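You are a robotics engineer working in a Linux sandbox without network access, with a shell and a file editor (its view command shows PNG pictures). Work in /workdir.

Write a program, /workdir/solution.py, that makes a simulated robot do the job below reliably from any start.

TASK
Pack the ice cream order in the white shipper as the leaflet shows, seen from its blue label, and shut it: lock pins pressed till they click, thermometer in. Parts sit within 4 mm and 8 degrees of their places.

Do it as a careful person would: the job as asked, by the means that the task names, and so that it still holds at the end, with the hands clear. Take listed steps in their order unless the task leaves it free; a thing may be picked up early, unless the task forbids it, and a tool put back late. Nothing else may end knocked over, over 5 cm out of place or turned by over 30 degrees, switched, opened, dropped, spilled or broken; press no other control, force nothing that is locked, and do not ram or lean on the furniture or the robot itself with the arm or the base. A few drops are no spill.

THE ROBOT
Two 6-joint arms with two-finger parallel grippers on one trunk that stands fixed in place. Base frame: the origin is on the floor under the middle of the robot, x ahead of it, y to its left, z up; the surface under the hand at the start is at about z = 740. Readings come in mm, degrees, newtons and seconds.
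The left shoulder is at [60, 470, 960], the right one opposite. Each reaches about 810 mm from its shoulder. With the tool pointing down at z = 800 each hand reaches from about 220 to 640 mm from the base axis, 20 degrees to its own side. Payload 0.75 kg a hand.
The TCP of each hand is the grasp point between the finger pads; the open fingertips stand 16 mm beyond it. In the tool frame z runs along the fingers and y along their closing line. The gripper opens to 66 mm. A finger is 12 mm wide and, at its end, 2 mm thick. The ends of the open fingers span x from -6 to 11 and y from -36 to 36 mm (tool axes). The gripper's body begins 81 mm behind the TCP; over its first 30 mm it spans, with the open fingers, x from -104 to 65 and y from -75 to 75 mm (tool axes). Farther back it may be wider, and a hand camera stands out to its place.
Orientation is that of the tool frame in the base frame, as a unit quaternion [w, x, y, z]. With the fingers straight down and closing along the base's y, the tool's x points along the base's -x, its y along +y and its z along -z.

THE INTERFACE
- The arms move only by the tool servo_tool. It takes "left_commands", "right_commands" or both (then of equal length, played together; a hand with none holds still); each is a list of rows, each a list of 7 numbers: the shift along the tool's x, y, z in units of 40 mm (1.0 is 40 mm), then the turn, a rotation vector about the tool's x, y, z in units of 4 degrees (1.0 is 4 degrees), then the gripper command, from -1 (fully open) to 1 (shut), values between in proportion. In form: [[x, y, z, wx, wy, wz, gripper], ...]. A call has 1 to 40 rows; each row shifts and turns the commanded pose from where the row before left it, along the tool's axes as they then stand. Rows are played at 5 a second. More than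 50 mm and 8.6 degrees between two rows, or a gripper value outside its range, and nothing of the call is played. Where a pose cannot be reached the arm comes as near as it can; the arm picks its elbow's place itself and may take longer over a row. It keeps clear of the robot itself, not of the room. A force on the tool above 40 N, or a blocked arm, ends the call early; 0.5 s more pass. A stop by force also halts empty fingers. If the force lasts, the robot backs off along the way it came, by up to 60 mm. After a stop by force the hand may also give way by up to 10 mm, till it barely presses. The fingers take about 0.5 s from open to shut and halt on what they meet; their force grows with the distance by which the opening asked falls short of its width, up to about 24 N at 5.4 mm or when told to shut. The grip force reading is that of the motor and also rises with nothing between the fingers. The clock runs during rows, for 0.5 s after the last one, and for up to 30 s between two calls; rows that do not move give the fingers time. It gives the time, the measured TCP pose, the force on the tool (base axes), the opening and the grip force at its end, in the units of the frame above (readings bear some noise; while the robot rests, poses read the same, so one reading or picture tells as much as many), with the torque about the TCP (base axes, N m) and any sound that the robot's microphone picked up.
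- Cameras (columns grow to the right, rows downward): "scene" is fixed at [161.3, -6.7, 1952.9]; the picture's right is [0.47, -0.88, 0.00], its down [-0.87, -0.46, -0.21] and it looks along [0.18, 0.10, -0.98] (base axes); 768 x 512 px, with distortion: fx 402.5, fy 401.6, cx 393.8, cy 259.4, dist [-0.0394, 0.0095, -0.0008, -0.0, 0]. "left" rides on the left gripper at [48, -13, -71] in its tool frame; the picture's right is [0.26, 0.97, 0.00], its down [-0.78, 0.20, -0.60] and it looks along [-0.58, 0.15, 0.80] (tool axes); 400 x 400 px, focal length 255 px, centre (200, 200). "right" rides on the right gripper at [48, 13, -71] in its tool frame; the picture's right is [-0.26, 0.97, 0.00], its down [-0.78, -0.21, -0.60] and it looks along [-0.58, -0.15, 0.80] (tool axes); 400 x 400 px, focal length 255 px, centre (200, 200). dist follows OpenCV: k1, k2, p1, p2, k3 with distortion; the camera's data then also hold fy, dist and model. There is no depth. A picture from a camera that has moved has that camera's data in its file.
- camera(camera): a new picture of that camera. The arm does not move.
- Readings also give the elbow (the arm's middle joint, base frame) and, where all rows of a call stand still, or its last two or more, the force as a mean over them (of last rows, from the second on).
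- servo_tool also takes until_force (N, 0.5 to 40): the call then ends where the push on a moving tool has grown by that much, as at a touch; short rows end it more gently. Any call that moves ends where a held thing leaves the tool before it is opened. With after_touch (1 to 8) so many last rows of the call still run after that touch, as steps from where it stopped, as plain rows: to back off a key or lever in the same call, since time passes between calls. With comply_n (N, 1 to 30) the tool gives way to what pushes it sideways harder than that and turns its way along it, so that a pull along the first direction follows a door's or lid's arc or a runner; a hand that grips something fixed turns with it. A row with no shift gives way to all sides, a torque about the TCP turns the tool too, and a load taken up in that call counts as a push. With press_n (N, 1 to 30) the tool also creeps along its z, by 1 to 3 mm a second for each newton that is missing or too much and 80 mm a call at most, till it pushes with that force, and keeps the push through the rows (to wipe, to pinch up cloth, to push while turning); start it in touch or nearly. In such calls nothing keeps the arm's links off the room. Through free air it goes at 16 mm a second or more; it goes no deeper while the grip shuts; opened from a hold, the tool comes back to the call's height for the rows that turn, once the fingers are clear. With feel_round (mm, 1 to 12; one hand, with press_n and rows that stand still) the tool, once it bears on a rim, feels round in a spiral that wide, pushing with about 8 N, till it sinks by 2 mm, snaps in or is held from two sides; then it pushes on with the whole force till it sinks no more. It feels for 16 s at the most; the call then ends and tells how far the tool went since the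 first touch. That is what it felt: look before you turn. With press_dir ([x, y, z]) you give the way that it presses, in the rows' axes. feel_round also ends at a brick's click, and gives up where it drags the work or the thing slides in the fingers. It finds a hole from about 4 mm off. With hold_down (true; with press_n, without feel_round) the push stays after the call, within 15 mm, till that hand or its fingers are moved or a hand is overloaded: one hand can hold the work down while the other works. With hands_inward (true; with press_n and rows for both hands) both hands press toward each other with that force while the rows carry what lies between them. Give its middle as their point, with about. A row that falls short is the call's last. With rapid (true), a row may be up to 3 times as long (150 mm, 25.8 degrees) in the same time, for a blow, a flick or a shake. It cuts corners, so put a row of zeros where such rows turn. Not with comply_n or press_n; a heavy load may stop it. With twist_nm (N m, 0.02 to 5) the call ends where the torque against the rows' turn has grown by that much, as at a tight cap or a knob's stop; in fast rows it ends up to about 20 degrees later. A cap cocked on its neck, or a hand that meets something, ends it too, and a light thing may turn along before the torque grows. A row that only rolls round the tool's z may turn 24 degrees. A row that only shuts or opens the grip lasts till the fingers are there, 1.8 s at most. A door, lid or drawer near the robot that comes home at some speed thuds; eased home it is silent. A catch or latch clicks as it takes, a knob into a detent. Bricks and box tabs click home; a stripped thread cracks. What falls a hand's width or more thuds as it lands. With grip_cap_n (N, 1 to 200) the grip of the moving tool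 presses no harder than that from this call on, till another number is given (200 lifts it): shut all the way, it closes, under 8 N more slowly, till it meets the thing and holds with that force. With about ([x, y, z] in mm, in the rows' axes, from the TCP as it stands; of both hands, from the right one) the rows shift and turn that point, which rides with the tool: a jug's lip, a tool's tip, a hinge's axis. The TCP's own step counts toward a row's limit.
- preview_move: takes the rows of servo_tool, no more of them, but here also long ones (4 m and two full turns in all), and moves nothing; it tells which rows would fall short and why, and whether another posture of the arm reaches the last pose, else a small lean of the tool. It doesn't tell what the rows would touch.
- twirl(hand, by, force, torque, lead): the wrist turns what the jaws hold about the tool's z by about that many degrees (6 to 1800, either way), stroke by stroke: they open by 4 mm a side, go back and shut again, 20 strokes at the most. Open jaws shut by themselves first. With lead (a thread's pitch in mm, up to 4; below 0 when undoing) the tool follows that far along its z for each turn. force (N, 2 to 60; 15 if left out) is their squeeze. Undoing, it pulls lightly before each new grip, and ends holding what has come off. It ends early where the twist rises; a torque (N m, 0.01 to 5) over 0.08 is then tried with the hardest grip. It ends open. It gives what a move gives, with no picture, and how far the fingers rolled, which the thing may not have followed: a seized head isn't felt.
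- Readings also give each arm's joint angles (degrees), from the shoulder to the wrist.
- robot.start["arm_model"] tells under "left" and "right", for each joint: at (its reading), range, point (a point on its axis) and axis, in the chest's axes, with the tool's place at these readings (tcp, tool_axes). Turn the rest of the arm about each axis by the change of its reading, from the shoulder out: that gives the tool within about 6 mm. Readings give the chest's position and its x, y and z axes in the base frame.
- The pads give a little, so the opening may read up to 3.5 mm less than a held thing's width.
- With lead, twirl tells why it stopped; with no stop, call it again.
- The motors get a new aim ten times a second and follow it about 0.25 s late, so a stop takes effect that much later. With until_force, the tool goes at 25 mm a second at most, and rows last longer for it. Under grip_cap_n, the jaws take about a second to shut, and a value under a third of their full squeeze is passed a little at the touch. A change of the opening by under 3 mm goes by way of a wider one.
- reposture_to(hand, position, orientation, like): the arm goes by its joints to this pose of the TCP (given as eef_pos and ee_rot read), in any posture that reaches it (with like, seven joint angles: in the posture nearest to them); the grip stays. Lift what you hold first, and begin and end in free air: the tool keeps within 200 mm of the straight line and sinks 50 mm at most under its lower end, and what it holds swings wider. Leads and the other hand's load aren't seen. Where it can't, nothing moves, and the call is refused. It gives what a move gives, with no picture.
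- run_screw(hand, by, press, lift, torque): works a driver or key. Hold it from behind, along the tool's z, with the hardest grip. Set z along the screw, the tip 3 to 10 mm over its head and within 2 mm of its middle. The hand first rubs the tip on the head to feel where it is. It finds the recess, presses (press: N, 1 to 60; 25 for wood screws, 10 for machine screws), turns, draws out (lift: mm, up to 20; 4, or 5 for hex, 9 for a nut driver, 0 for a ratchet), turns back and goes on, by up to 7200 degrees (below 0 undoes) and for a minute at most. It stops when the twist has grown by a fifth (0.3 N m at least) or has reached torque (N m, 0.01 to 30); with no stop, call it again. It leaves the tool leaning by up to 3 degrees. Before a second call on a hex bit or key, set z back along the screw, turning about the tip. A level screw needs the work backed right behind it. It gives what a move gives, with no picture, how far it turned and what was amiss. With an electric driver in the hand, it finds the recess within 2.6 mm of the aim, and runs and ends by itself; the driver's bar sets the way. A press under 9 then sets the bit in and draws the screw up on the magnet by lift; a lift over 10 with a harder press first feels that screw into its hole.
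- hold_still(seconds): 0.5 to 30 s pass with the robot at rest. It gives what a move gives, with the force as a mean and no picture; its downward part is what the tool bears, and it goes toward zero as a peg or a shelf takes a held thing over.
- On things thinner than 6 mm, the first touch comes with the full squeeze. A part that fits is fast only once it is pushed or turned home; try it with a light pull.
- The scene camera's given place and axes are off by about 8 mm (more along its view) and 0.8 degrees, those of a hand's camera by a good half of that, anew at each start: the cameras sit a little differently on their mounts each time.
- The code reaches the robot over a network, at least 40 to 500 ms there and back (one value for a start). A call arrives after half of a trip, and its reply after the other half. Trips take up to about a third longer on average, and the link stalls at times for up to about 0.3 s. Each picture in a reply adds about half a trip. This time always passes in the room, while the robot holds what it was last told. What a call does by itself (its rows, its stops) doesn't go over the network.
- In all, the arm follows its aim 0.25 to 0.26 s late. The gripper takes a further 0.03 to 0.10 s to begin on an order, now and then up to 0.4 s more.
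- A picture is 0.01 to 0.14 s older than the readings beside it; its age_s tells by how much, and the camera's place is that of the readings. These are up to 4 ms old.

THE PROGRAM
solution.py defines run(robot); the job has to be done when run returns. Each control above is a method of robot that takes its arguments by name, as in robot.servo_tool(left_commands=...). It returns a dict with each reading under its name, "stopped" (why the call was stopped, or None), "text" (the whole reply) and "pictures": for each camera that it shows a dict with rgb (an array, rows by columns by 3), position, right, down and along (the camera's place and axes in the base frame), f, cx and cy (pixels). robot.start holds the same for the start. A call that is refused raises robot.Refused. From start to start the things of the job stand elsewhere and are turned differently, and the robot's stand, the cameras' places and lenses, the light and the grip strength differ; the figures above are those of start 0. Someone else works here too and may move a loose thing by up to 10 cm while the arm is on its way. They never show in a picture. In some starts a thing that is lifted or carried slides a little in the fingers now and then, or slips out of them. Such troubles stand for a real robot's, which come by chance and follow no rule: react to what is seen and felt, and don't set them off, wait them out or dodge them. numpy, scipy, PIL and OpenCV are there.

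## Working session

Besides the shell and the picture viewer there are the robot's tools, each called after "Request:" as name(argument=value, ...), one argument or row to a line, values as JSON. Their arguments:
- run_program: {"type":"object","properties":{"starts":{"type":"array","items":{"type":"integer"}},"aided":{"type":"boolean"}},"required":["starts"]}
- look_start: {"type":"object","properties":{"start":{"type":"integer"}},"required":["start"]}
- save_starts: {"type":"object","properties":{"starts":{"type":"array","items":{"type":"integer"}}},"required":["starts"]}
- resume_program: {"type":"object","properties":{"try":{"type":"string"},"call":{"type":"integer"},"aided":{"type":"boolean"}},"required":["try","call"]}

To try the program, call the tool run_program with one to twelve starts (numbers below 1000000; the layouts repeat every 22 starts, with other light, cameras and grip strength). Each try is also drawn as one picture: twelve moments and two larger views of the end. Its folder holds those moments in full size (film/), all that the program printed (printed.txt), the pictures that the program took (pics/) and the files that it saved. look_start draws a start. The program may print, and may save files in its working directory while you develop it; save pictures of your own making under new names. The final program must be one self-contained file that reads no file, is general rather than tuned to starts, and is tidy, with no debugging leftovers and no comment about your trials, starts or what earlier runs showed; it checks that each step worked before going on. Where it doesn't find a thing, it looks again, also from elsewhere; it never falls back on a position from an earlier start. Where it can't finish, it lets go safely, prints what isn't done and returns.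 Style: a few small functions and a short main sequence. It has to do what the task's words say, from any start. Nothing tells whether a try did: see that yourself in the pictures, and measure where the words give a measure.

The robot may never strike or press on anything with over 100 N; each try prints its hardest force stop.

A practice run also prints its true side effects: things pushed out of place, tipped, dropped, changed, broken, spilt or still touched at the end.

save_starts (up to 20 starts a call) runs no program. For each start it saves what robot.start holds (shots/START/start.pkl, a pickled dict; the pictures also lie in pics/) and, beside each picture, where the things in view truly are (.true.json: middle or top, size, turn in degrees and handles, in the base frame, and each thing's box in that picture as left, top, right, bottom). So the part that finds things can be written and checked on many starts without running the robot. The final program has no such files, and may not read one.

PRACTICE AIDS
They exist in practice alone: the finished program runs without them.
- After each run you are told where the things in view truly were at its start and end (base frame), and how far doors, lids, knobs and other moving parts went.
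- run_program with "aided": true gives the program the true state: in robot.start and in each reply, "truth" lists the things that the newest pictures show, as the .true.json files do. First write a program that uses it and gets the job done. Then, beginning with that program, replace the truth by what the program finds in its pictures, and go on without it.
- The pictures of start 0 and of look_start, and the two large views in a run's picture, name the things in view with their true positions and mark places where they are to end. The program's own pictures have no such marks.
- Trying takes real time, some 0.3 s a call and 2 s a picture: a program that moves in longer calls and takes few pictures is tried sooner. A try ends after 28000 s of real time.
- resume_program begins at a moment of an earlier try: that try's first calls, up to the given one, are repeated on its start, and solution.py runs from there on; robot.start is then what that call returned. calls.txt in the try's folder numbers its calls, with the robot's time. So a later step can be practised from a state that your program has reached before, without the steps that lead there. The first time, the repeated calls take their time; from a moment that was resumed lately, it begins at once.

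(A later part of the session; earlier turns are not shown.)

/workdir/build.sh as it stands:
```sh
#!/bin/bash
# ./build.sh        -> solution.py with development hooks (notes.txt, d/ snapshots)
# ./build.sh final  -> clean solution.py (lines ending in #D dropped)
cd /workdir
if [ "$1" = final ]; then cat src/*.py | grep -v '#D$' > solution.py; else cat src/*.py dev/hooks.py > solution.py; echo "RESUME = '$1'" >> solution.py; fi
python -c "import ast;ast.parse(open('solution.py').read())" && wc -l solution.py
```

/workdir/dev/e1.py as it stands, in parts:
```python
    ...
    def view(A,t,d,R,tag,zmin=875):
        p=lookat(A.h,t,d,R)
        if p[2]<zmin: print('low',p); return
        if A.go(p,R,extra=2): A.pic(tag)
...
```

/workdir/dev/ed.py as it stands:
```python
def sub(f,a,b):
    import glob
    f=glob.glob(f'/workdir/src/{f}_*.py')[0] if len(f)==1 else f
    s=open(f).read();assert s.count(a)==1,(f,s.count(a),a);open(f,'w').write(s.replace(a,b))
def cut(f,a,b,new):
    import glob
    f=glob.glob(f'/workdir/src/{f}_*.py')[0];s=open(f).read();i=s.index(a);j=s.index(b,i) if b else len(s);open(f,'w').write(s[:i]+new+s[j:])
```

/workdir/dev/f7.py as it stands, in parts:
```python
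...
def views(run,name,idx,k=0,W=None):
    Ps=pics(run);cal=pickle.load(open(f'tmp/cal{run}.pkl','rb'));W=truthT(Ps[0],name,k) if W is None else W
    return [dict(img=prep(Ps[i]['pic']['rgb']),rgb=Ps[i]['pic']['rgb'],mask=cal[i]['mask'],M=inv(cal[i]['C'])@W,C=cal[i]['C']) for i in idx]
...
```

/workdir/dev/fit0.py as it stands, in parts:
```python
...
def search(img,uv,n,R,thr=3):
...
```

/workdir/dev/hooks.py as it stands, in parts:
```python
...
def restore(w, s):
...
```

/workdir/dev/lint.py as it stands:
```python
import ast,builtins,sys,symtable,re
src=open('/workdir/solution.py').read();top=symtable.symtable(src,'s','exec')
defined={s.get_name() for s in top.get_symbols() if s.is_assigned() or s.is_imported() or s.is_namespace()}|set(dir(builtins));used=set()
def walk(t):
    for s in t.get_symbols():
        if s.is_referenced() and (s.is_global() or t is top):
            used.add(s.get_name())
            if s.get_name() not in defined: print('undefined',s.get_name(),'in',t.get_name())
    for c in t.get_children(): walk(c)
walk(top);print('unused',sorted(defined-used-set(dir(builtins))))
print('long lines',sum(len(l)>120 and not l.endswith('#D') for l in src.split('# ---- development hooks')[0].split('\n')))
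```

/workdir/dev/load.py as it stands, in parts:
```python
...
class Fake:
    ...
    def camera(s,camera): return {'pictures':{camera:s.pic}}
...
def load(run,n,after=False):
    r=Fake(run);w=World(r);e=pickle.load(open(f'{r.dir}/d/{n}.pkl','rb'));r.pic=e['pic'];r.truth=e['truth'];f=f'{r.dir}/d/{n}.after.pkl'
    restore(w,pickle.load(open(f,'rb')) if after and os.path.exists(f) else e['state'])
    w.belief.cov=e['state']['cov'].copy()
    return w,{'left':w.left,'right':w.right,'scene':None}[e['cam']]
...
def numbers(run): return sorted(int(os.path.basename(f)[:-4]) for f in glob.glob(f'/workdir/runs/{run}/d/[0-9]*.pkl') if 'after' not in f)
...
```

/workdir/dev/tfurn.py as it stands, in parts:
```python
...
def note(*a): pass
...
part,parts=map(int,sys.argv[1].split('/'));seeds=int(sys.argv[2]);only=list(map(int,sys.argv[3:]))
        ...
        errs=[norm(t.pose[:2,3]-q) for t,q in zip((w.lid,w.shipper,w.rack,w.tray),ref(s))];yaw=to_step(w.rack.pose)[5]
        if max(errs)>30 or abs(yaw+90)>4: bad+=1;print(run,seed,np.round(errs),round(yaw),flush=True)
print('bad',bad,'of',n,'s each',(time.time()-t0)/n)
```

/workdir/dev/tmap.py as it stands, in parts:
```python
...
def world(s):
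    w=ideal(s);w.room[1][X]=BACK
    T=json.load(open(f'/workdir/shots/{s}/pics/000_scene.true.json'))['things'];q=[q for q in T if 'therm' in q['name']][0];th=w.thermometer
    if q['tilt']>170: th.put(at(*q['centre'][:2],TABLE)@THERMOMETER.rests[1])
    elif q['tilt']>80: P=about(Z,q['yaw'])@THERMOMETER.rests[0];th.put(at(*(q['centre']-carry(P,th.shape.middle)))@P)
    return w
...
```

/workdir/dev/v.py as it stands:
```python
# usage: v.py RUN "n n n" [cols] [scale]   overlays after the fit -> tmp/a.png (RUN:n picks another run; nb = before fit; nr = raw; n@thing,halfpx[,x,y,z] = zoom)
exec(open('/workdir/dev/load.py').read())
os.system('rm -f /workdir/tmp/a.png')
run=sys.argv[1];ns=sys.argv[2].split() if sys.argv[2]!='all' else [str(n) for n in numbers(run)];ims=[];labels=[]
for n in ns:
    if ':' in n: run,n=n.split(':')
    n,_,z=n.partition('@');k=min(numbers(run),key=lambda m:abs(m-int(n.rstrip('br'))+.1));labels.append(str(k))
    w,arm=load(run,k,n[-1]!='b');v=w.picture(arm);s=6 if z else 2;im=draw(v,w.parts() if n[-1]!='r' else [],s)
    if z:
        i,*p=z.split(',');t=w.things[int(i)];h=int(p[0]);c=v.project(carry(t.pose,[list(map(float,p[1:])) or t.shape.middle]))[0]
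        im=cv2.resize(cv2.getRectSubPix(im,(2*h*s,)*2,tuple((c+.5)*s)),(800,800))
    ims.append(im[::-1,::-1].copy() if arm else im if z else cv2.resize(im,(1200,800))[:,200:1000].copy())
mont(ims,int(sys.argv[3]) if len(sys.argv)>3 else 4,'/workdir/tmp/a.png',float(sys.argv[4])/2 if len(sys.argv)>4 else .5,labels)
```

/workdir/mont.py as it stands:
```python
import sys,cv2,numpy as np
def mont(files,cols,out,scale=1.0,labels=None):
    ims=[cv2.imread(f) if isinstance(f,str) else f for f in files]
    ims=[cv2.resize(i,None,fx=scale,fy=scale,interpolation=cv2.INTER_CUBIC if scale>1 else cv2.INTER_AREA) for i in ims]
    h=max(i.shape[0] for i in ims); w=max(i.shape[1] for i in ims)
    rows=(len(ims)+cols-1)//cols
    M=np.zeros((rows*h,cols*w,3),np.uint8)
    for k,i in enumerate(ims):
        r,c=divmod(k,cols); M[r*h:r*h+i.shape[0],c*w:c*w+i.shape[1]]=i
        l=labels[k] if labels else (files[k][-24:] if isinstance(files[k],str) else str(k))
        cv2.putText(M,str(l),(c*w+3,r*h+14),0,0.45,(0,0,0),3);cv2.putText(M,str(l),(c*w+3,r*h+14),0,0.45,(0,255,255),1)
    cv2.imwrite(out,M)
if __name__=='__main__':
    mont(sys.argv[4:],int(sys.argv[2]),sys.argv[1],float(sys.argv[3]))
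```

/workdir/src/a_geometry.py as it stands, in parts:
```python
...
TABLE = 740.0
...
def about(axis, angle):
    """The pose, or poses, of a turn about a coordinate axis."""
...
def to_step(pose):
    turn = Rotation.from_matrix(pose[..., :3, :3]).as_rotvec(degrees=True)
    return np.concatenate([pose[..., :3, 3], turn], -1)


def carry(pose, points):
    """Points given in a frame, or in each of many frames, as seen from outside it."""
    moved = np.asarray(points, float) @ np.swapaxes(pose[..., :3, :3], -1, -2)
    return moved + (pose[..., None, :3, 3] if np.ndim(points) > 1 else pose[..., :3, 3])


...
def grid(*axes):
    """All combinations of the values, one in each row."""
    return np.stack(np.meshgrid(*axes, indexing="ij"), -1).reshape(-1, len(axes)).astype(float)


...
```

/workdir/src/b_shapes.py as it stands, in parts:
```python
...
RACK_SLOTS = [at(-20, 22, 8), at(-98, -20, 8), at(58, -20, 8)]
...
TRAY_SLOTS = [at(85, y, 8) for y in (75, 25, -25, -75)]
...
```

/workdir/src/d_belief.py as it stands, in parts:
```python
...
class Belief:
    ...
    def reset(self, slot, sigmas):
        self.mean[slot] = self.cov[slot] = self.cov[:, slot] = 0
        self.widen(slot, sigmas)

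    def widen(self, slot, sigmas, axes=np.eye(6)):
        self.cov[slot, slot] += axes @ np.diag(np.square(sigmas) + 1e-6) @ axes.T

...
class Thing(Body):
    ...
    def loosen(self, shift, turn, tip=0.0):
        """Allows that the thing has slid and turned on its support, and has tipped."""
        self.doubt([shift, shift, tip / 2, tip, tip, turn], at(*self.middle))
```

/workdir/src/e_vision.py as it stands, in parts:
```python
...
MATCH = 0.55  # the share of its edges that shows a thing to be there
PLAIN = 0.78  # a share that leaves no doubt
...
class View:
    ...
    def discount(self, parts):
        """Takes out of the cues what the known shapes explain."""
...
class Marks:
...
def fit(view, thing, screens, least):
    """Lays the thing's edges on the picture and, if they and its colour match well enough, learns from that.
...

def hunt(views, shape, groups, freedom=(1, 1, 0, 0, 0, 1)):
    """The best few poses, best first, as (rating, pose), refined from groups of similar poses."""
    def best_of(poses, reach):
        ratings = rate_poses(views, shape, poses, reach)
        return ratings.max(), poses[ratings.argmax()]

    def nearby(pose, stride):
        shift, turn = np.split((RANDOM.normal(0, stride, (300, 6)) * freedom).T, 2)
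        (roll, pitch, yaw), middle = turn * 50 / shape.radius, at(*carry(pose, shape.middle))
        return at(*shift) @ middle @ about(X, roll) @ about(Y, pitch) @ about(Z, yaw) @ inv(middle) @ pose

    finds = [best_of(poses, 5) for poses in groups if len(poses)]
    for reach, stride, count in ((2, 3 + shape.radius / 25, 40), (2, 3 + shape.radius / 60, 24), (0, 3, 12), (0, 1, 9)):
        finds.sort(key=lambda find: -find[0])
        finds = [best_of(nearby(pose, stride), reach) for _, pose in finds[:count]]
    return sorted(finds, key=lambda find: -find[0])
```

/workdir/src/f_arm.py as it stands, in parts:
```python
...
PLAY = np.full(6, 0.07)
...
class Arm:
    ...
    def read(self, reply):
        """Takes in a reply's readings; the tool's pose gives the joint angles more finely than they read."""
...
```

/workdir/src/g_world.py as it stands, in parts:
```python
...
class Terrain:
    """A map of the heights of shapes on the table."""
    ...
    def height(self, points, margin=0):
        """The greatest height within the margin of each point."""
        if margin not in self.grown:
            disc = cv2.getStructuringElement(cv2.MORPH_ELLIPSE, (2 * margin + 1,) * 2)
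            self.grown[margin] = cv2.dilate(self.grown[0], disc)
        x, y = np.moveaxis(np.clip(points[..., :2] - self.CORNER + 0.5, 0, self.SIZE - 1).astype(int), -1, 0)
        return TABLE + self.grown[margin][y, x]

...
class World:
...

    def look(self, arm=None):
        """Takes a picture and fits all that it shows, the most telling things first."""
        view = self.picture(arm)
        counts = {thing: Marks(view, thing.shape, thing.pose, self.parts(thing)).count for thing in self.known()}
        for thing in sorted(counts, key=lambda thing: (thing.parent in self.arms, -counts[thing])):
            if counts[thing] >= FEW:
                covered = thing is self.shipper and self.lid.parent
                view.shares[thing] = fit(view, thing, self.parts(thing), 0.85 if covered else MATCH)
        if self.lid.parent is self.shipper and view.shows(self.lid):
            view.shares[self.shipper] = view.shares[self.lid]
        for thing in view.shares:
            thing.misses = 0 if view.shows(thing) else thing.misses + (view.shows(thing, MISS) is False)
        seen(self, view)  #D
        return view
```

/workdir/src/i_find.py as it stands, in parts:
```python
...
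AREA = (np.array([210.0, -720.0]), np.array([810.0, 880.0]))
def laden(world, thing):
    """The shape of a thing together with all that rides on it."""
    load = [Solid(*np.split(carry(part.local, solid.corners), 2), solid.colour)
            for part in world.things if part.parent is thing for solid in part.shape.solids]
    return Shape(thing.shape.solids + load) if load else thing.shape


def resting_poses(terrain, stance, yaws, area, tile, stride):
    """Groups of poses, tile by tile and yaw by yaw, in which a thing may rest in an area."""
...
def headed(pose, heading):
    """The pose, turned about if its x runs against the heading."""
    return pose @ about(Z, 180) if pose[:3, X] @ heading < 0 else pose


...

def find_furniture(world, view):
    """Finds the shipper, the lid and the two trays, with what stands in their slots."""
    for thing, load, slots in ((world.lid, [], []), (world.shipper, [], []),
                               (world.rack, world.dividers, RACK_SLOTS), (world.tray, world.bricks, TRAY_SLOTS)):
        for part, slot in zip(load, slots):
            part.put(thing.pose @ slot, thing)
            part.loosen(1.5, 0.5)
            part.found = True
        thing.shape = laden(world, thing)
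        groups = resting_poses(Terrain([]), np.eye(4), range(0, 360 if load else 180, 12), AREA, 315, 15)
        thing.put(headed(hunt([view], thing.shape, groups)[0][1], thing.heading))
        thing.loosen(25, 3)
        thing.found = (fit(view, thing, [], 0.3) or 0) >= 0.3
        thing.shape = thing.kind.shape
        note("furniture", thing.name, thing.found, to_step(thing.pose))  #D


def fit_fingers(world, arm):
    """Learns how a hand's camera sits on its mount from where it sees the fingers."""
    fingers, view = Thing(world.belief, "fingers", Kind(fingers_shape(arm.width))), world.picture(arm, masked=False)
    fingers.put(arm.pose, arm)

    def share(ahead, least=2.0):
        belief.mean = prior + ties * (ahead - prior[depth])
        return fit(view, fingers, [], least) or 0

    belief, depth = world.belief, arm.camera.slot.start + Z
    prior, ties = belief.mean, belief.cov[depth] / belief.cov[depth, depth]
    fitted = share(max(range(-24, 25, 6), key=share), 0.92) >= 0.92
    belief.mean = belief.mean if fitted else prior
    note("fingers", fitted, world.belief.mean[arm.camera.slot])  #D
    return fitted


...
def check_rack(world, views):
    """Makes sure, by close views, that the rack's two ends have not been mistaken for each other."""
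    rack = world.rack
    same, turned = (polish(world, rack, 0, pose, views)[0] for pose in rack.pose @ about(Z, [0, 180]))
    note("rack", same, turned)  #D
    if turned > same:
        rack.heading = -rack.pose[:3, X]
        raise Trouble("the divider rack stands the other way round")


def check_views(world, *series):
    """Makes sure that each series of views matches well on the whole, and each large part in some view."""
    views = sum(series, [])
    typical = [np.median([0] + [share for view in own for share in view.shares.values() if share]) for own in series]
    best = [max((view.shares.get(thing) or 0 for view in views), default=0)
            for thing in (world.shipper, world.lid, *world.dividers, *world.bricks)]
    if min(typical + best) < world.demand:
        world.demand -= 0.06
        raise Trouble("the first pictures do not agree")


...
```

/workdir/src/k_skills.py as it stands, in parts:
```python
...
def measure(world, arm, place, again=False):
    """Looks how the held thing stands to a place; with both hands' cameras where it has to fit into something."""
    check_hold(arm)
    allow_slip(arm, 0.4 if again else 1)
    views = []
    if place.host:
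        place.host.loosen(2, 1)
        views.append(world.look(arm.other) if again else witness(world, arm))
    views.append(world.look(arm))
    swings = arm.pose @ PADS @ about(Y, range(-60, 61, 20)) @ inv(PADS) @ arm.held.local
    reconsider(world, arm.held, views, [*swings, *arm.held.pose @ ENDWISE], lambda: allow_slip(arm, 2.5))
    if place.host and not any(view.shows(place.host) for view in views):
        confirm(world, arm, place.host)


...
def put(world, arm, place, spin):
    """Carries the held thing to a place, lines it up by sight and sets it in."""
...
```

```bash
cd /workdir; python - <<'E'
import sys; sys.path.insert(0,'dev')
from ed import *
cut('i','def find_furniture(world, view):','def fit_fingers(',
'''def locate(world, view, shape, yaws, stride, reach):
    """The likeliest pose of a large shape on the free part of the table."""
    terrain, core = world.terrain(), grid([-0.7, 0, 0.7], [-0.5, 0.5], [0]) * shape.high
    view.discount(world.parts())
    groups = (poses[terrain.height(carry(poses, core)).max(1) == TABLE]
              for poses in resting_poses(Terrain([]), np.eye(4), yaws, AREA, 315, stride))
    _, best = hunt([view], shape, groups, reach=reach)[0]
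    return hunt([view], shape, best @ about(Z, [[0], [180]] * 6))[0][1]


def find_furniture(world, view):
    """Finds the shipper, the lid and the two trays, with what stands in their slots."""
    for thing, load, *search in ((world.lid, [], range(0, 180, 12), 15, 5),
                                 (world.shipper, [], range(0, 180, 12), 15, 5),
                                 (world.tray, zip(world.bricks, TRAY_SLOTS), range(0, 360, 12), 15, 5),
                                 (world.rack, zip(world.dividers, RACK_SLOTS), range(0, 360, 5), 9, 2)):
        for part, slot in load:
            part.put(thing.pose @ slot, thing)
            part.loosen(1.5, 0.5)
            part.found = True
        thing.shape = laden(world, thing)
        thing.put(headed(locate(world, view, thing.shape, *search), thing.heading))
        thing.loosen(25, 3)
        thing.found = (fit(view, thing, world.parts(), 0.3) or 0) >= 0.3
        thing.shape = thing.kind.shape
        note("furniture", thing.name, thing.found, to_step(thing.pose))  #D


''')
sub('e','def hunt(views, shape, groups, freedom=(1, 1, 0, 0, 0, 1)):','def hunt(views, shape, groups, freedom=(1, 1, 0, 0, 0, 1), reach=5):')
sub('e','finds = [best_of(poses, 5) for poses in groups if len(poses)]','finds = [best_of(poses, reach) for poses in groups if len(poses)]')
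E
sed -i 's/max(errs)>30/max(errs)>35/' dev/tfurn.py
(OMP_NUM_THREADS=1 python dev/tfurn.py 0/2 3 139 135 125 3 54 108 113 > tmp/f0.txt 2>&1 &  OMP_NUM_THREADS=1 python dev/tfurn.py 1/2 3 139 135 125 3 54 108 113 > tmp/f1.txt 2>&1; wait); cat tmp/f0.txt tmp/f1.txt | head -40; cat dev/replay.py | head -30; for s in 108 113; do echo == $s; sed -n '1,/MISHAP/p' runs/034_start$s/notes.txt | grep -v offset | cut -c1-150; done
```

```text
bad 0 of 6 s each 23.22998317082723
bad 0 of 15 s each 19.945388269424438
# replays the survey's calibration from stored pictures
exec(open('/workdir/dev/load.py').read())
def note(*a): pass
def records(run):
    out=[];end=[int(l[1:].split()[0]) for l in open(f'/workdir/runs/{run}/notes.txt') if '] offset' in l][-1]
    for n in numbers(run):
        if n<=end: e=pickle.load(open(f'/workdir/runs/{run}/d/{n}.pkl','rb'));e['n']=n;e['fing']=not os.path.exists(f'/workdir/runs/{run}/d/{n}.after.pkl');out.append(e)
    return out
def setup(w,e):
    w.robot.pic=e['pic']
    for a,d in zip(w.arms,e['state']['arms']):
        t=abs(d['angles']-a.angles).max()
        if t>.06: w.belief.reset(a.play,PLAY);w.belief.widen(a.offset,np.full(6,.002*np.sqrt(t)))
        a.angles,a.width=d['angles'],d['width']
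    return {'left':w.left,'right':w.right,'scene':None}[e['cam']]
def state(w,a): m=w.belief.mean;return np.r_[m[a.offset],m[a.camera.slot]].round(1)
if __name__=='__main__':
  ims=[]
  for run in sys.argv[1:]:
    w=World(Fake(run));F={}
    for e in records(run):
        a=setup(w,e);seen=(lambda w,v:print(e['n']," ".join(f"{tag(w, t)}:{s * 100:.0f}" for t, s in v.shares.items() if s is not None))) if a is w.right else lambda w,v:0
        if not a: find_furniture(w,w.picture())
        elif e['fing']:
            if a not in F: F[a]=Thing(w.belief,'fingers',Kind(fingers_shape(a.width)));F[a].put(a.pose,a)
            v=w.picture(a,False);s=fit(v,F[a],[],MATCH)
            if a is w.right: print('fingers',round(s,2),state(w,a));ims.append(draw(v,[(F[a].shape,F[a].pose)])[::-1,::-1].copy())
        else:
            w.look(a)
            if a is w.right: print('    ',state(w,a),spot_of(w.tray.pose).round(1))
== 108
[5 11s] furniture lid True [517.43 639.23 740.    -0.    -0.   160.17]
[5 11s] furniture shipper True [665.82 167.54 740.     0.    -0.   170.82]
[5 11s] furniture divider rack True [372.51 218.18 740.     0.     0.    89.3 ]
[5 11s] furniture brick tray True [ 497.71 -120.97  740.     -0.     -0.     -0.4 ]
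[7 30s] fingers True [  3.74   3.97 -10.21  -0.21   0.25   0.15]
[8 30s] look L sh0:94 brtr3:75 icbr7:87
[10 36s] look L li1:100
[12 42s] look L sh0:91 dira2:46! brtr3:87 lodi4:80 shdi5:61 icbr7:68 shdi6:92 icbr8:86 icbr9:73 icbr10:77
[14 46s] look L dira2:72 lodi4:90 shdi6:94 li1:91 shdi5:92
[16 50s] look L dira2:68 brtr3:74 lodi4:89 shdi6:97 shdi5:39! icbr7:91 icbr8:91
[18 56s] look L dira2:64 brtr3:42! shdi5:73 lodi4:90 sh0:74 icbr9:85 icbr10:67 icbr8:84 icbr7:100 shdi6:70
[18 56s] rack 0.23 0.39
[18 56s] MISHAP the divider rack stands the other way round
== 113
[5 12s] furniture lid True [473.99 542.93 740.     0.     0.     8.13]
[5 12s] furniture shipper True [634.61 153.22 740.     0.     0.   177.89]
[5 12s] furniture divider rack True [331.98 167.56 740.    -0.    -0.    89.27]
[5 12s] furniture brick tray True [ 458.85 -170.52  740.     -0.     -0.     -0.82]
[7 30s] fingers True [ 0.33  0.71 -4.06 -0.21 -0.25 -0.03]
[8 30s] look L sh0:90 brtr3:15! icbr7:98
[10 36s] look L li1:98
[12 42s] look L sh0:94 brtr3:77 dira2:86 icbr7:89 icbr8:100 icbr9:98 shdi5:0! icbr10:98
[14 47s] look L dira2:72 li1:98 lodi4:89 shdi6:72 sh0:98 shdi5:21!
[16 50s] look L dira2:70 brtr3:83 lodi4:88 shdi6:79 shdi5:52!
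[18 56s] look L brtr3:69 dira2:35! icbr7:87 shdi5:42! icbr8:95 lodi4:94 icbr9:95 sh0:60 icbr10:78
[18 56s] rack 0.25 0.41
[18 56s] MISHAP the divider rack stands the other way round
```

```bash
cd /workdir; cat > dev/tcal.py <<'E'
# replays the first survey's calibration: tcal.py part/parts seeds [starts]
exec(open('/workdir/dev/load.py').read())
import re
def note(*a): pass
V=os.environ.get('V')
if not V: seen=lambda w,v:0
runs={}
for d in sorted(glob.glob('/workdir/runs/0[2-9]*')):
    if os.path.exists(d+'/d/5.pkl') and int(os.path.basename(d)[:3])>=29: runs[int(d.split('start')[1])]=os.path.basename(d)
def setup(w,e):
    w.robot.pic=e['pic']
    for a,d in zip(w.arms,e['state']['arms']):
        t=abs(d['angles']-a.angles).max()
        if t>.06: w.belief.reset(a.play,PLAY);w.belief.widen(a.offset,np.full(6,.002*np.sqrt(t)))
        a.angles,a.width=d['angles'],d['width']
    return {'left':w.left,'right':w.right,'scene':None}[e['cam']]
def state(m,a): return np.r_[m[a.offset],m[a.camera.slot]].round(1)
part,parts=map(int,sys.argv[1].split('/'));seeds=int(sys.argv[2]);only=list(map(int,sys.argv[3:]))
if os.environ.get('X'): exec(open(os.environ['X']).read())
else: LOOK=lambda w,a:w.look(a)
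for s,run in [x for x in runs.items() if not only or x[0] in only][part::parts]:
    L=open(f'/workdir/runs/{run}/notes.txt').read();ends=list(map(int,re.findall(r'\[(\d+) \d+s\] offset',L)));m=re.search(r'\[(\d+) \d+s\] MISHAP',L)
    if len(ends)<2 or m and int(m.group(1))<ends[1] or s in (135,139): continue
    N=numbers(run);get=lambda n:pickle.load(open(f'/workdir/runs/{run}/d/{n}.pkl','rb'));final=get(N[len(N)//2])['state']['mean'];out=[]
    for seed in range(seeds):
        w=World(Fake(run));ns=[n for n in N if 5<n<=ends[1]];restore(w,get(ns[0])['state']);views={a:[] for a in w.arms}
        for n in ns:
            a=setup(w,get(n))
            if not os.path.exists(f'/workdir/runs/{run}/d/{n}.after.pkl'): fit_fingers(w,a)
            else:
                views[a].append(LOOK(w,a))
                if V: print('    ',n,state(w.belief.mean,a))
        typ=[np.median([0]+[x for v in o for x in v.shares.values() if x]) for o in views.values()]
        best=min(max(v.shares.get(t) or 0 for o in views.values() for v in o) for t in (w.shipper,w.lid,*w.dividers,*w.bricks))
        out.append('%.2f %.2f %.2f d%.1f'%(*typ,best,max(abs((w.belief.mean-final)[a.offset][1:]).max() for a in w.arms))+' BAD'*bool(min(*typ,best)<.8))
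    print(s,' | '.join(out),flush=True)
    if V: print('final',*[state(final,a) for a in w.arms])
E
V=1 python dev/tcal.py 0/1 1 133 140 136 | cut -c1-150 | head -90
```

```text
sh0:91 brtr3:80 icbr7:90 icbr8:91 icbr9:95 icbr10:98 dira2:100
     8 [ 0.8 -0.1 -0.   0.2 -1.4 -1.2  0.6 -2.5  3.9  0.   0.6  0.2]
sh0:79 li1:99 dira2:98 shdi5:94 lodi4:100
     10 [ 0.1 -0.1  0.2  0.5 -1.7 -2.   0.8 -2.5  3.9  0.   0.5  0.2]
sh0:93 li1:97 dira2:95 brtr3:90 lodi4:95
     12 [ 0.  -0.1  0.2  0.6 -1.7 -2.   0.7 -2.4  3.8  0.1  0.6  0.2]
dira2:91 sh0:88 li1:99 brtr3:42 lodi4:97 shdi6:9 shdi5:83
     14 [ 0.1 -0.   0.   0.6 -1.7 -1.9  0.7 -2.4  3.8  0.1  0.5  0.2]
dira2:89 sh0:90 li1:99 lodi4:16 shdi5:99 shdi6:94
     16 [ 0.1 -0.1  0.2  0.6 -1.8 -2.   0.8 -2.3  3.8  0.1  0.5  0.2]
sh0:91 li1:99 dira2:99 lodi4:97 shdi5:100 brtr3:75 icbr7:67
     18 [ 0.  -0.1  0.1  0.6 -1.7 -2.   0.7 -2.3  3.7  0.2  0.5  0.2]
sh0:66 brtr3:71 icbr8:76 icbr9:64 icbr7:78 icbr10:76
     22 [ 2.1 -0.6 -0.2 -3.  -0.8  3.4 -3.5 -2.5  0.   0.2 -0.3  0.1]
brtr3:57 icbr9:68 icbr8:83 dira2:65 icbr10:80 icbr7:79
     24 [ 2.1 -0.2 -0.4 -3.4 -1.1  3.5 -3.5 -2.2 -0.   0.4 -0.3  0.1]
sh0:77 dira2:37 brtr3:71 shdi6:7 icbr7:34 lodi4:62 icbr8:13 icbr9:28 icbr10:18 shdi5:5
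     26 [ 2.4  0.  -0.8 -3.8 -1.2  3.7 -3.5 -2.  -0.1  0.6 -0.4  0.1]
brtr3:48 sh0:66 dira2:75 icbr10:78 icbr9:83 icbr7:62 icbr8:54
     28 [ 2.6 -0.5  0.3 -4.1 -1.8  4.2 -3.5 -2.  -0.1  0.6 -0.4  0.1]
brtr3:51 icbr9:76 icbr10:72 icbr8:35
     30 [ 2.7 -0.3 -0.1 -4.3 -1.7  4.2 -3.4 -1.9 -0.   0.7 -0.5  0. ]
brtr3:39 dira2:43 icbr10:74 shdi6:22 icbr9:64 icbr8:39 lodi4:71 icbr7:43
     32 [ 2.7 -0.2 -0.2 -4.4 -1.7  4.2 -3.4 -1.8 -0.1  0.7 -0.4  0.1]Traceback (most recent call last):
  File "/workdir/dev/tcal.py", line 35, in <module>
    out.append('%.2f %.2f %.2f d%.1f'%(*typ,best,max(abs((w.belief.mean-final)[a.offset][1:]).max() for a in w.arms))+' BAD'*bool(min(*typ,best)<.8))
                                                 ~~~^^^^^^^^^^^^^^^^^^^^^^^^^^^^^^^^^^^^^^^^^^^^^^^^^^^^^^^^^^^^^^^^
  File "/workdir/dev/tcal.py", line 35, in <genexpr>
    out.append('%.2f %.2f %.2f d%.1f'%(*typ,best,max(abs((w.belief.mean-final)[a.offset][1:]).max() for a in w.arms))+' BAD'*bool(min(*typ,best)<.8))
                                                          ~~~~~~~~~~~~~^~~~~~
ValueError: operands could not be broadcast together with shapes (180,) (186,) 
```

```bash
cd /workdir; sed -i 's/(w.belief.mean-final)/(w.belief.mean[:60]-final[:60])/' dev/tcal.py; V=1 python dev/tcal.py 0/1 1 133 140 136 | cut -c1-150 | sed -n '25,90p'; python dev/v.py 040_start133 "22 26" 2 1.5
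```

```text
133 0.93 0.64 0.90 d0.6 BAD
final [-0.3 -0.   0.1  0.4 -1.7 -2.   0.2 -2.3  4.   0.2  0.8  0.1] [ 1.7  0.4 -0.8 -4.2 -1.9  4.  -3.4 -2.2  0.6  0.6 -0.4  0.2]
sh0:92 icbr7:78 brtr3:67 icbr8:98 icbr9:95 icbr10:93
     8 [-1.1 -0.2  0.   1.4  0.9 -2.4 -0.  -2.2  5.3  0.2  0.4 -0.1]
li1:99 sh0:66 dira2:99
     11 [-0.7  0.1 -0.3  1.3  0.9 -2.1 -0.4 -2.4  5.7  0.1  0.6 -0.1]
sh0:93 li1:96 dira2:93 brtr3:91
     13 [-0.5  0.  -0.2  1.5  0.8 -1.9 -0.5 -2.2  5.7  0.3  0.7 -0.1]
dira2:90 sh0:86 li1:100 lodi4:69 brtr3:58 shdi6:100 shdi5:98
     15 [-0.4  0.  -0.3  1.5  0.8 -1.9 -0.4 -2.1  5.6  0.3  0.6 -0.1]
dira2:99 li1:97 sh0:82 lodi4:60 shdi5:100 shdi6:100
     17 [-0.4  0.  -0.2  1.5  0.8 -1.8 -0.4 -2.1  5.6  0.3  0.6 -0.1]
li1:97 dira2:99 sh0:43 shdi5:93 lodi4:76
     19 [-0.4  0.1 -0.2  1.4  0.8 -1.8 -0.3 -2.   5.6  0.4  0.6 -0.1]
sh0:91 brtr3:68 dira2:93 icbr8:89 icbr7:96 icbr9:87 icbr10:98 shdi6:75 lodi4:59
     23 [ 0.3 -0.1 -0.1 -0.8 -0.3  1.6  6.1  4.9  0.6 -0.2 -0.3 -0.3]
brtr3:74 dira2:66 sh0:80 icbr7:94 icbr8:98 icbr9:98 icbr10:91 shdi6:88 lodi4:43
     25 [ 0.4 -0.4  0.3 -0.9 -0.6  1.8  5.9  5.1  0.4 -0.1 -0.2 -0.3]
dira2:87 brtr3:72 sh0:98 lodi4:53 icbr7:98 icbr8:92 shdi6:86 shdi5:89 li1:88
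     27 [ 0.4 -0.3  0.2 -0.9 -0.7  1.8  6.   5.2  0.5  0.  -0.2 -0.3]
dira2:89 brtr3:65 lodi4:60 shdi6:77 sh0:22 shdi5:77
     29 [ 0.4 -0.3  0.3 -0.9 -0.8  1.8  6.   5.2  0.4 -0.  -0.3 -0.3]
brtr3:39 icbr8:85 icbr9:91 icbr7:67 icbr10:100
     31 [ 0.4 -0.1  0.1 -1.  -0.8  1.8  6.1  5.1  0.4 -0.1 -0.3 -0.3]
brtr3:93 icbr10:100 icbr9:100
     33 [ 0.5 -0.1  0.1 -1.  -0.8  1.9  6.   5.1  0.4 -0.  -0.3 -0.3]
136 0.93 0.88 0.76 d0.3 BAD
final [-0.7 -0.1  0.   1.4  0.6 -1.8 -0.2 -1.7  5.2  0.5  0.5 -0.1] [ 0.6 -0.2  0.3 -1.  -0.9  1.9  6.1  5.3  0.5  0.1 -0.3 -0.3]
sh0:95 dira2:98 li1:98 lodi4:95 shdi5:91 shdi6:83
     8 [-0.4 -0.1 -0.1  2.1 -0.7 -2.7 -3.4  3.2 -5.   0.1 -0.  -0.2]
li1:99
     10 [-1.3 -0.1  0.   2.6 -0.3 -3.9 -3.3  3.2 -5.   0.1 -0.1 -0.2]
sh0:82 dira2:92 brtr3:70 lodi4:94 icbr7:89 icbr8:68 icbr9:60 icbr10:69 shdi6:96 shdi5:86
     12 [-1.1 -0.1 -0.1  2.4 -0.4 -3.8 -3.3  3.4 -5.1  0.3 -0.1 -0.2]
dira2:94 brtr3:66 lodi4:93 shdi6:100 shdi5:100
     14 [-1.1 -0.1 -0.   2.4 -0.4 -3.8 -3.3  3.4 -5.   0.2 -0.1 -0.2]
dira2:93 sh0:86 brtr3:77 lodi4:97 shdi5:99 shdi6:94 icbr9:59 icbr8:67 icbr7:88 icbr10:65
     16 [-1.2 -0.1  0.   2.4 -0.4 -3.9 -3.4  3.3 -5.   0.2 -0.1 -0.2]
dira2:73 sh0:64 li1:84 lodi4:87 shdi5:83 brtr3:49 shdi6:76
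     18 [-1.1 -0.2  0.1  2.4 -0.4 -3.9 -3.3  3.3 -4.9  0.2 -0.1 -0.2]
sh0:89 dira2:61 brtr3:38 icbr8:73 icbr7:85 li1:84 lodi4:91 shdi6:67 shdi5:52 icbr9:62
     22 [ 0.5 -0.4 -0.6 -2.4  0.6 -0.4 -0.2  1.1  7.8  0.2  0.  -0. ]
brtr3:59 icbr7:86 icbr8:97 icbr9:76 icbr10:88 sh0:16
     24 [ 0.7 -0.3 -0.1 -2.4  0.3  0.4  0.3  0.3  2.7  0.2 -0.1 -0.1]
sh0:77 brtr3:64 dira2:87 icbr7:70 icbr8:59 icbr9:76 lodi4:82 icbr10:50 li1:87
     26 [ 0.7  0.3 -0.5 -2.4  0.2  0.3 -0.   0.6 -0.1  0.2 -0.1 -0.1]
brtr3:36 sh0:77 dira2:90 icbr10:78 icbr9:88 icbr7:84 icbr8:70
     28 [ 0.7  0.3 -0.3 -2.4  0.1  0.5  0.2  0.9 -0.4  0.2 -0.1 -0.1]
brtr3:67 icbr10:92 icbr9:99 dira2:42 icbr8:100
     30 [ 0.7  0.4 -0.5 -2.4  0.1  0.4 -0.   0.8 -0.6  0.2 -0.1 -0.1]
brtr3:78 icbr10:93 icbr9:98 icbr8:100 dira2:59 icbr7:100
     32 [ 0.7  0.4 -0.5 -2.4  0.2  0.4 -0.2  0.8 -0.9  0.2 -0.1 -0.1]
140 0.86 0.77 0.93 d0.3 BAD
final [-0.8 -0.  -0.1  2.3 -0.3 -3.6 -3.2  3.7 -5.4  0.3 -0.1 -0.1] [ 0.8  0.3 -0.3 -2.6 -0.   0.8 -0.4 -1.7 -1.  -0.1  0.  -0.2]
```

View /workdir/tmp/a.png

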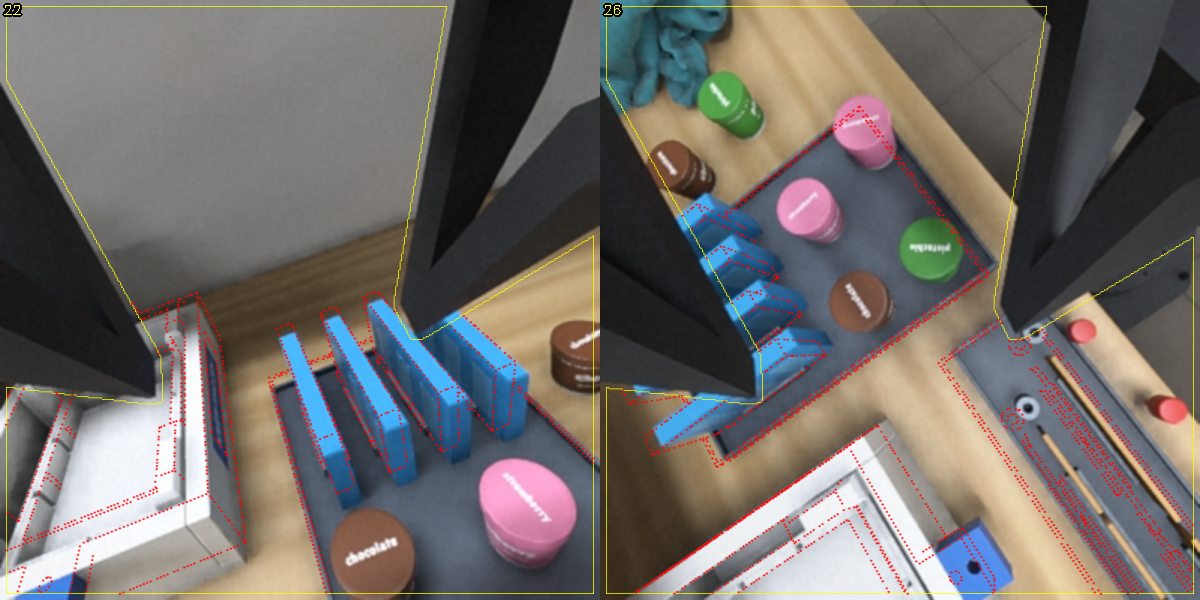

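```bash
cd /workdir; python - <<'E'
import sys; sys.path.insert(0,'dev')
from ed import *
sub('g','def look(self, arm=None):','def look(self, arm=None, least=MATCH):')
sub('g','0.85 if covered else MATCH)','0.85 if covered else least)')
E
cat > tmp/x1.py <<'E'
def LOOK(w,a):
    for t in w.dividers+w.bricks: t.loosen(0.7,0.3)
    return w.look(a,PLAIN)
E
(OMP_NUM_THREADS=1 timeout 570 python dev/tcal.py 0/1 1 > tmp/f0.txt 2>&1 &  X=tmp/x1.py OMP_NUM_THREADS=1 timeout 570 python dev/tcal.py 0/1 1 > tmp/f1.txt 2>&1; wait); paste tmp/f0.txt tmp/f1.txt | head -70
```

```text
51 0.93 0.81 0.91 d0.6	51 0.93 0.50 0.79 d3.8 BAD
52 0.96 0.89 0.96 d0.1	52 0.95 0.91 0.97 d0.1
53 0.89 0.88 0.94 d0.6	53 0.88 0.91 0.96 d0.3
54 0.89 0.88 0.92 d0.3	54 0.92 0.92 0.97 d0.3
57 0.95 0.86 0.93 d0.3	57 0.96 0.84 0.91 d0.4
58 0.96 0.88 0.96 d0.7	58 0.96 0.87 0.96 d0.6
65 0.94 0.91 0.97 d0.1	65 0.94 0.94 0.97 d0.2
67 0.92 0.87 0.93 d0.2	67 0.95 0.91 0.95 d0.3
71 0.96 0.94 0.97 d0.2	71 0.96 0.94 0.97 d0.3
79 0.93 0.88 0.97 d0.2	79 0.92 0.89 0.97 d0.4
82 0.95 0.86 0.88 d0.1	82 0.96 0.86 0.94 d0.3
85 0.95 0.87 0.95 d0.4	85 0.95 0.89 0.95 d0.3
88 0.94 0.89 0.97 d0.1	88 0.94 0.91 0.96 d0.2
89 0.88 0.84 0.95 d0.4	89 0.89 0.88 0.94 d0.5
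92 0.90 0.88 0.90 d0.5	92 0.88 0.89 0.91 d0.3
94 0.93 0.83 0.94 d0.3	94 0.92 0.85 0.95 d0.3
95 0.95 0.88 0.95 d0.3	95 0.95 0.90 0.95 d0.2
99 0.93 0.89 0.95 d0.2	99 0.92 0.91 0.95 d0.2
13 0.93 0.81 0.95 d0.1	13 0.94 0.93 0.95 d0.3
6 0.95 0.88 0.96 d0.3	6 0.93 0.91 0.97 d0.3
100 0.85 0.82 0.94 d0.3	100 0.86 0.71 0.95 d0.8 BAD
103 0.90 0.88 0.93 d0.4	103 0.89 0.86 0.87 d0.2
105 0.91 0.90 0.93 d0.4	105 0.90 0.91 0.93 d0.3
106 0.92 0.94 0.95 d0.3	106 0.91 0.94 0.95 d0.2
107 0.92 0.86 0.95 d0.3	107 0.93 0.86 0.95 d0.3
114 0.95 0.89 0.92 d0.2	114 0.94 0.86 0.92 d0.2
121 0.93 0.86 0.91 d0.1	121 0.88 0.87 0.91 d0.1
101 0.94 0.94 0.98 d0.3	101 0.94 0.95 0.98 d0.2
102 0.94 0.88 0.94 d0.4	102 0.94 0.89 0.94 d0.4
104 0.94 0.93 0.97 d0.4	104 0.95 0.92 0.96 d0.5
109 0.94 0.89 0.95 d0.2	109 0.94 0.90 0.96 d0.2
111 0.93 0.88 0.93 d0.2	111 0.94 0.88 0.93 d0.5
110 0.90 0.85 0.94 d0.4	110 0.89 0.85 0.93 d0.2
112 0.93 0.90 0.97 d0.4	112 0.94 0.94 0.97 d0.3
115 0.95 0.91 0.96 d0.1	115 0.94 0.90 0.96 d0.2
116 0.96 0.86 0.94 d0.2	116 0.96 0.86 0.95 d0.2
117 0.89 0.86 0.93 d0.2	117 0.90 0.85 0.94 d0.2
118 0.91 0.90 0.94 d0.2	118 0.92 0.90 0.94 d0.3
119 0.92 0.87 0.92 d0.3	119 0.93 0.88 0.92 d0.2
120 0.94 0.87 0.96 d0.6	120 0.93 0.91 0.97 d0.5
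122 0.87 0.85 0.95 d0.4	122 0.86 0.86 0.95 d0.3
123 0.88 0.86 0.96 d0.3	123 0.91 0.84 0.95 d0.2
124 0.95 0.88 0.97 d0.2	124 0.95 0.92 0.97 d0.3
125 0.92 0.86 0.93 d0.3	125 0.92 0.89 0.92 d0.5
126 0.93 0.88 0.93 d0.5	126 0.93 0.89 0.96 d0.4
127 0.98 0.91 0.98 d0.4	127 0.98 0.94 0.99 d0.4
128 0.91 0.83 0.94 d0.1	128 0.92 0.84 0.93 d0.3
129 0.94 0.92 0.92 d0.2	129 0.95 0.92 0.94 d0.2
130 0.93 0.92 0.96 d0.2	130 0.94 0.92 0.96 d0.4
131 0.93 0.88 0.90 d0.6	131 0.92 0.89 0.92 d0.7
132 0.92 0.89 0.96 d0.2	132 0.93 0.88 0.96 d0.6
133 0.93 0.64 0.88 d0.9 BAD	133 0.94 0.93 0.93 d0.2
134 0.95 0.92 0.95 d0.5	134 0.96 0.91 0.97 d0.6
136 0.93 0.87 0.71 d0.3 BAD	136 0.93 0.87 0.83 d0.3
137 0.94 0.87 0.95 d0.4	137 0.94 0.87 0.96 d0.5
138 0.96 0.89 0.97 d0.3	138 0.95 0.91 0.97 d0.2
140 0.86 0.79 0.95 d0.2 BAD	140 0.86 0.78 0.95 d0.2 BAD
```

```bash
cd /workdir; sed 's/PLAIN/MATCH/' tmp/x1.py > tmp/x2.py; sed 's/PLAIN/0.68/' tmp/x1.py > tmp/x3.py
(X=tmp/x2.py OMP_NUM_THREADS=1 timeout 570 python dev/tcal.py 0/1 1 > tmp/f2.txt 2>&1 &  X=tmp/x3.py OMP_NUM_THREADS=1 timeout 570 python dev/tcal.py 0/1 1 > tmp/f3.txt 2>&1; wait); for k in 0 1 2 3; do awk '{a+=$2;b+=$3;c+=$4;d+=substr($5,2)} /BAD/{s=s" | "$0} END{print a/NR,b/NR,c/NR,d/NR,s}' tmp/f$k.txt; done
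```

```text
0.927018 0.873333 0.939123 0.314035  | 133 0.93 0.64 0.88 d0.9 BAD | 136 0.93 0.87 0.71 d0.3 BAD | 140 0.86 0.79 0.95 d0.2 BAD
0.927544 0.881754 0.943509 0.384211  | 51 0.93 0.50 0.79 d3.8 BAD | 100 0.86 0.71 0.95 d0.8 BAD | 140 0.86 0.78 0.95 d0.2 BAD
0.927719 0.882105 0.943333 0.308772  | 133 0.93 0.66 0.91 d0.7 BAD | 140 0.87 0.79 0.96 d0.2 BAD
0.926491 0.887719 0.944211 0.305263  | 140 0.86 0.79 0.96 d0.2 BAD
```

```bash
cd /workdir; python - <<'E'
import sys; sys.path.insert(0,'dev')
from ed import *
sub('i','''            views.append(world.look(arm))
            postures''','''            for part in world.dividers + world.bricks:
                part.loosen(0.7, 0.3)
            views.append(world.look(arm, 0.68))
            postures''')
sub('i','    if turned > same:','    if turned > max(same, 0.3):')
sub('i','world.demand -= 0.06','world.demand -= 0.02')
E
./build.sh && python dev/lint.py; rm -rf old/src_041; cp -r src old/src_041
```

```text
2353 solution.py
unused ['keep_views', 'report', 'run', 'traceback']
long lines 0
```

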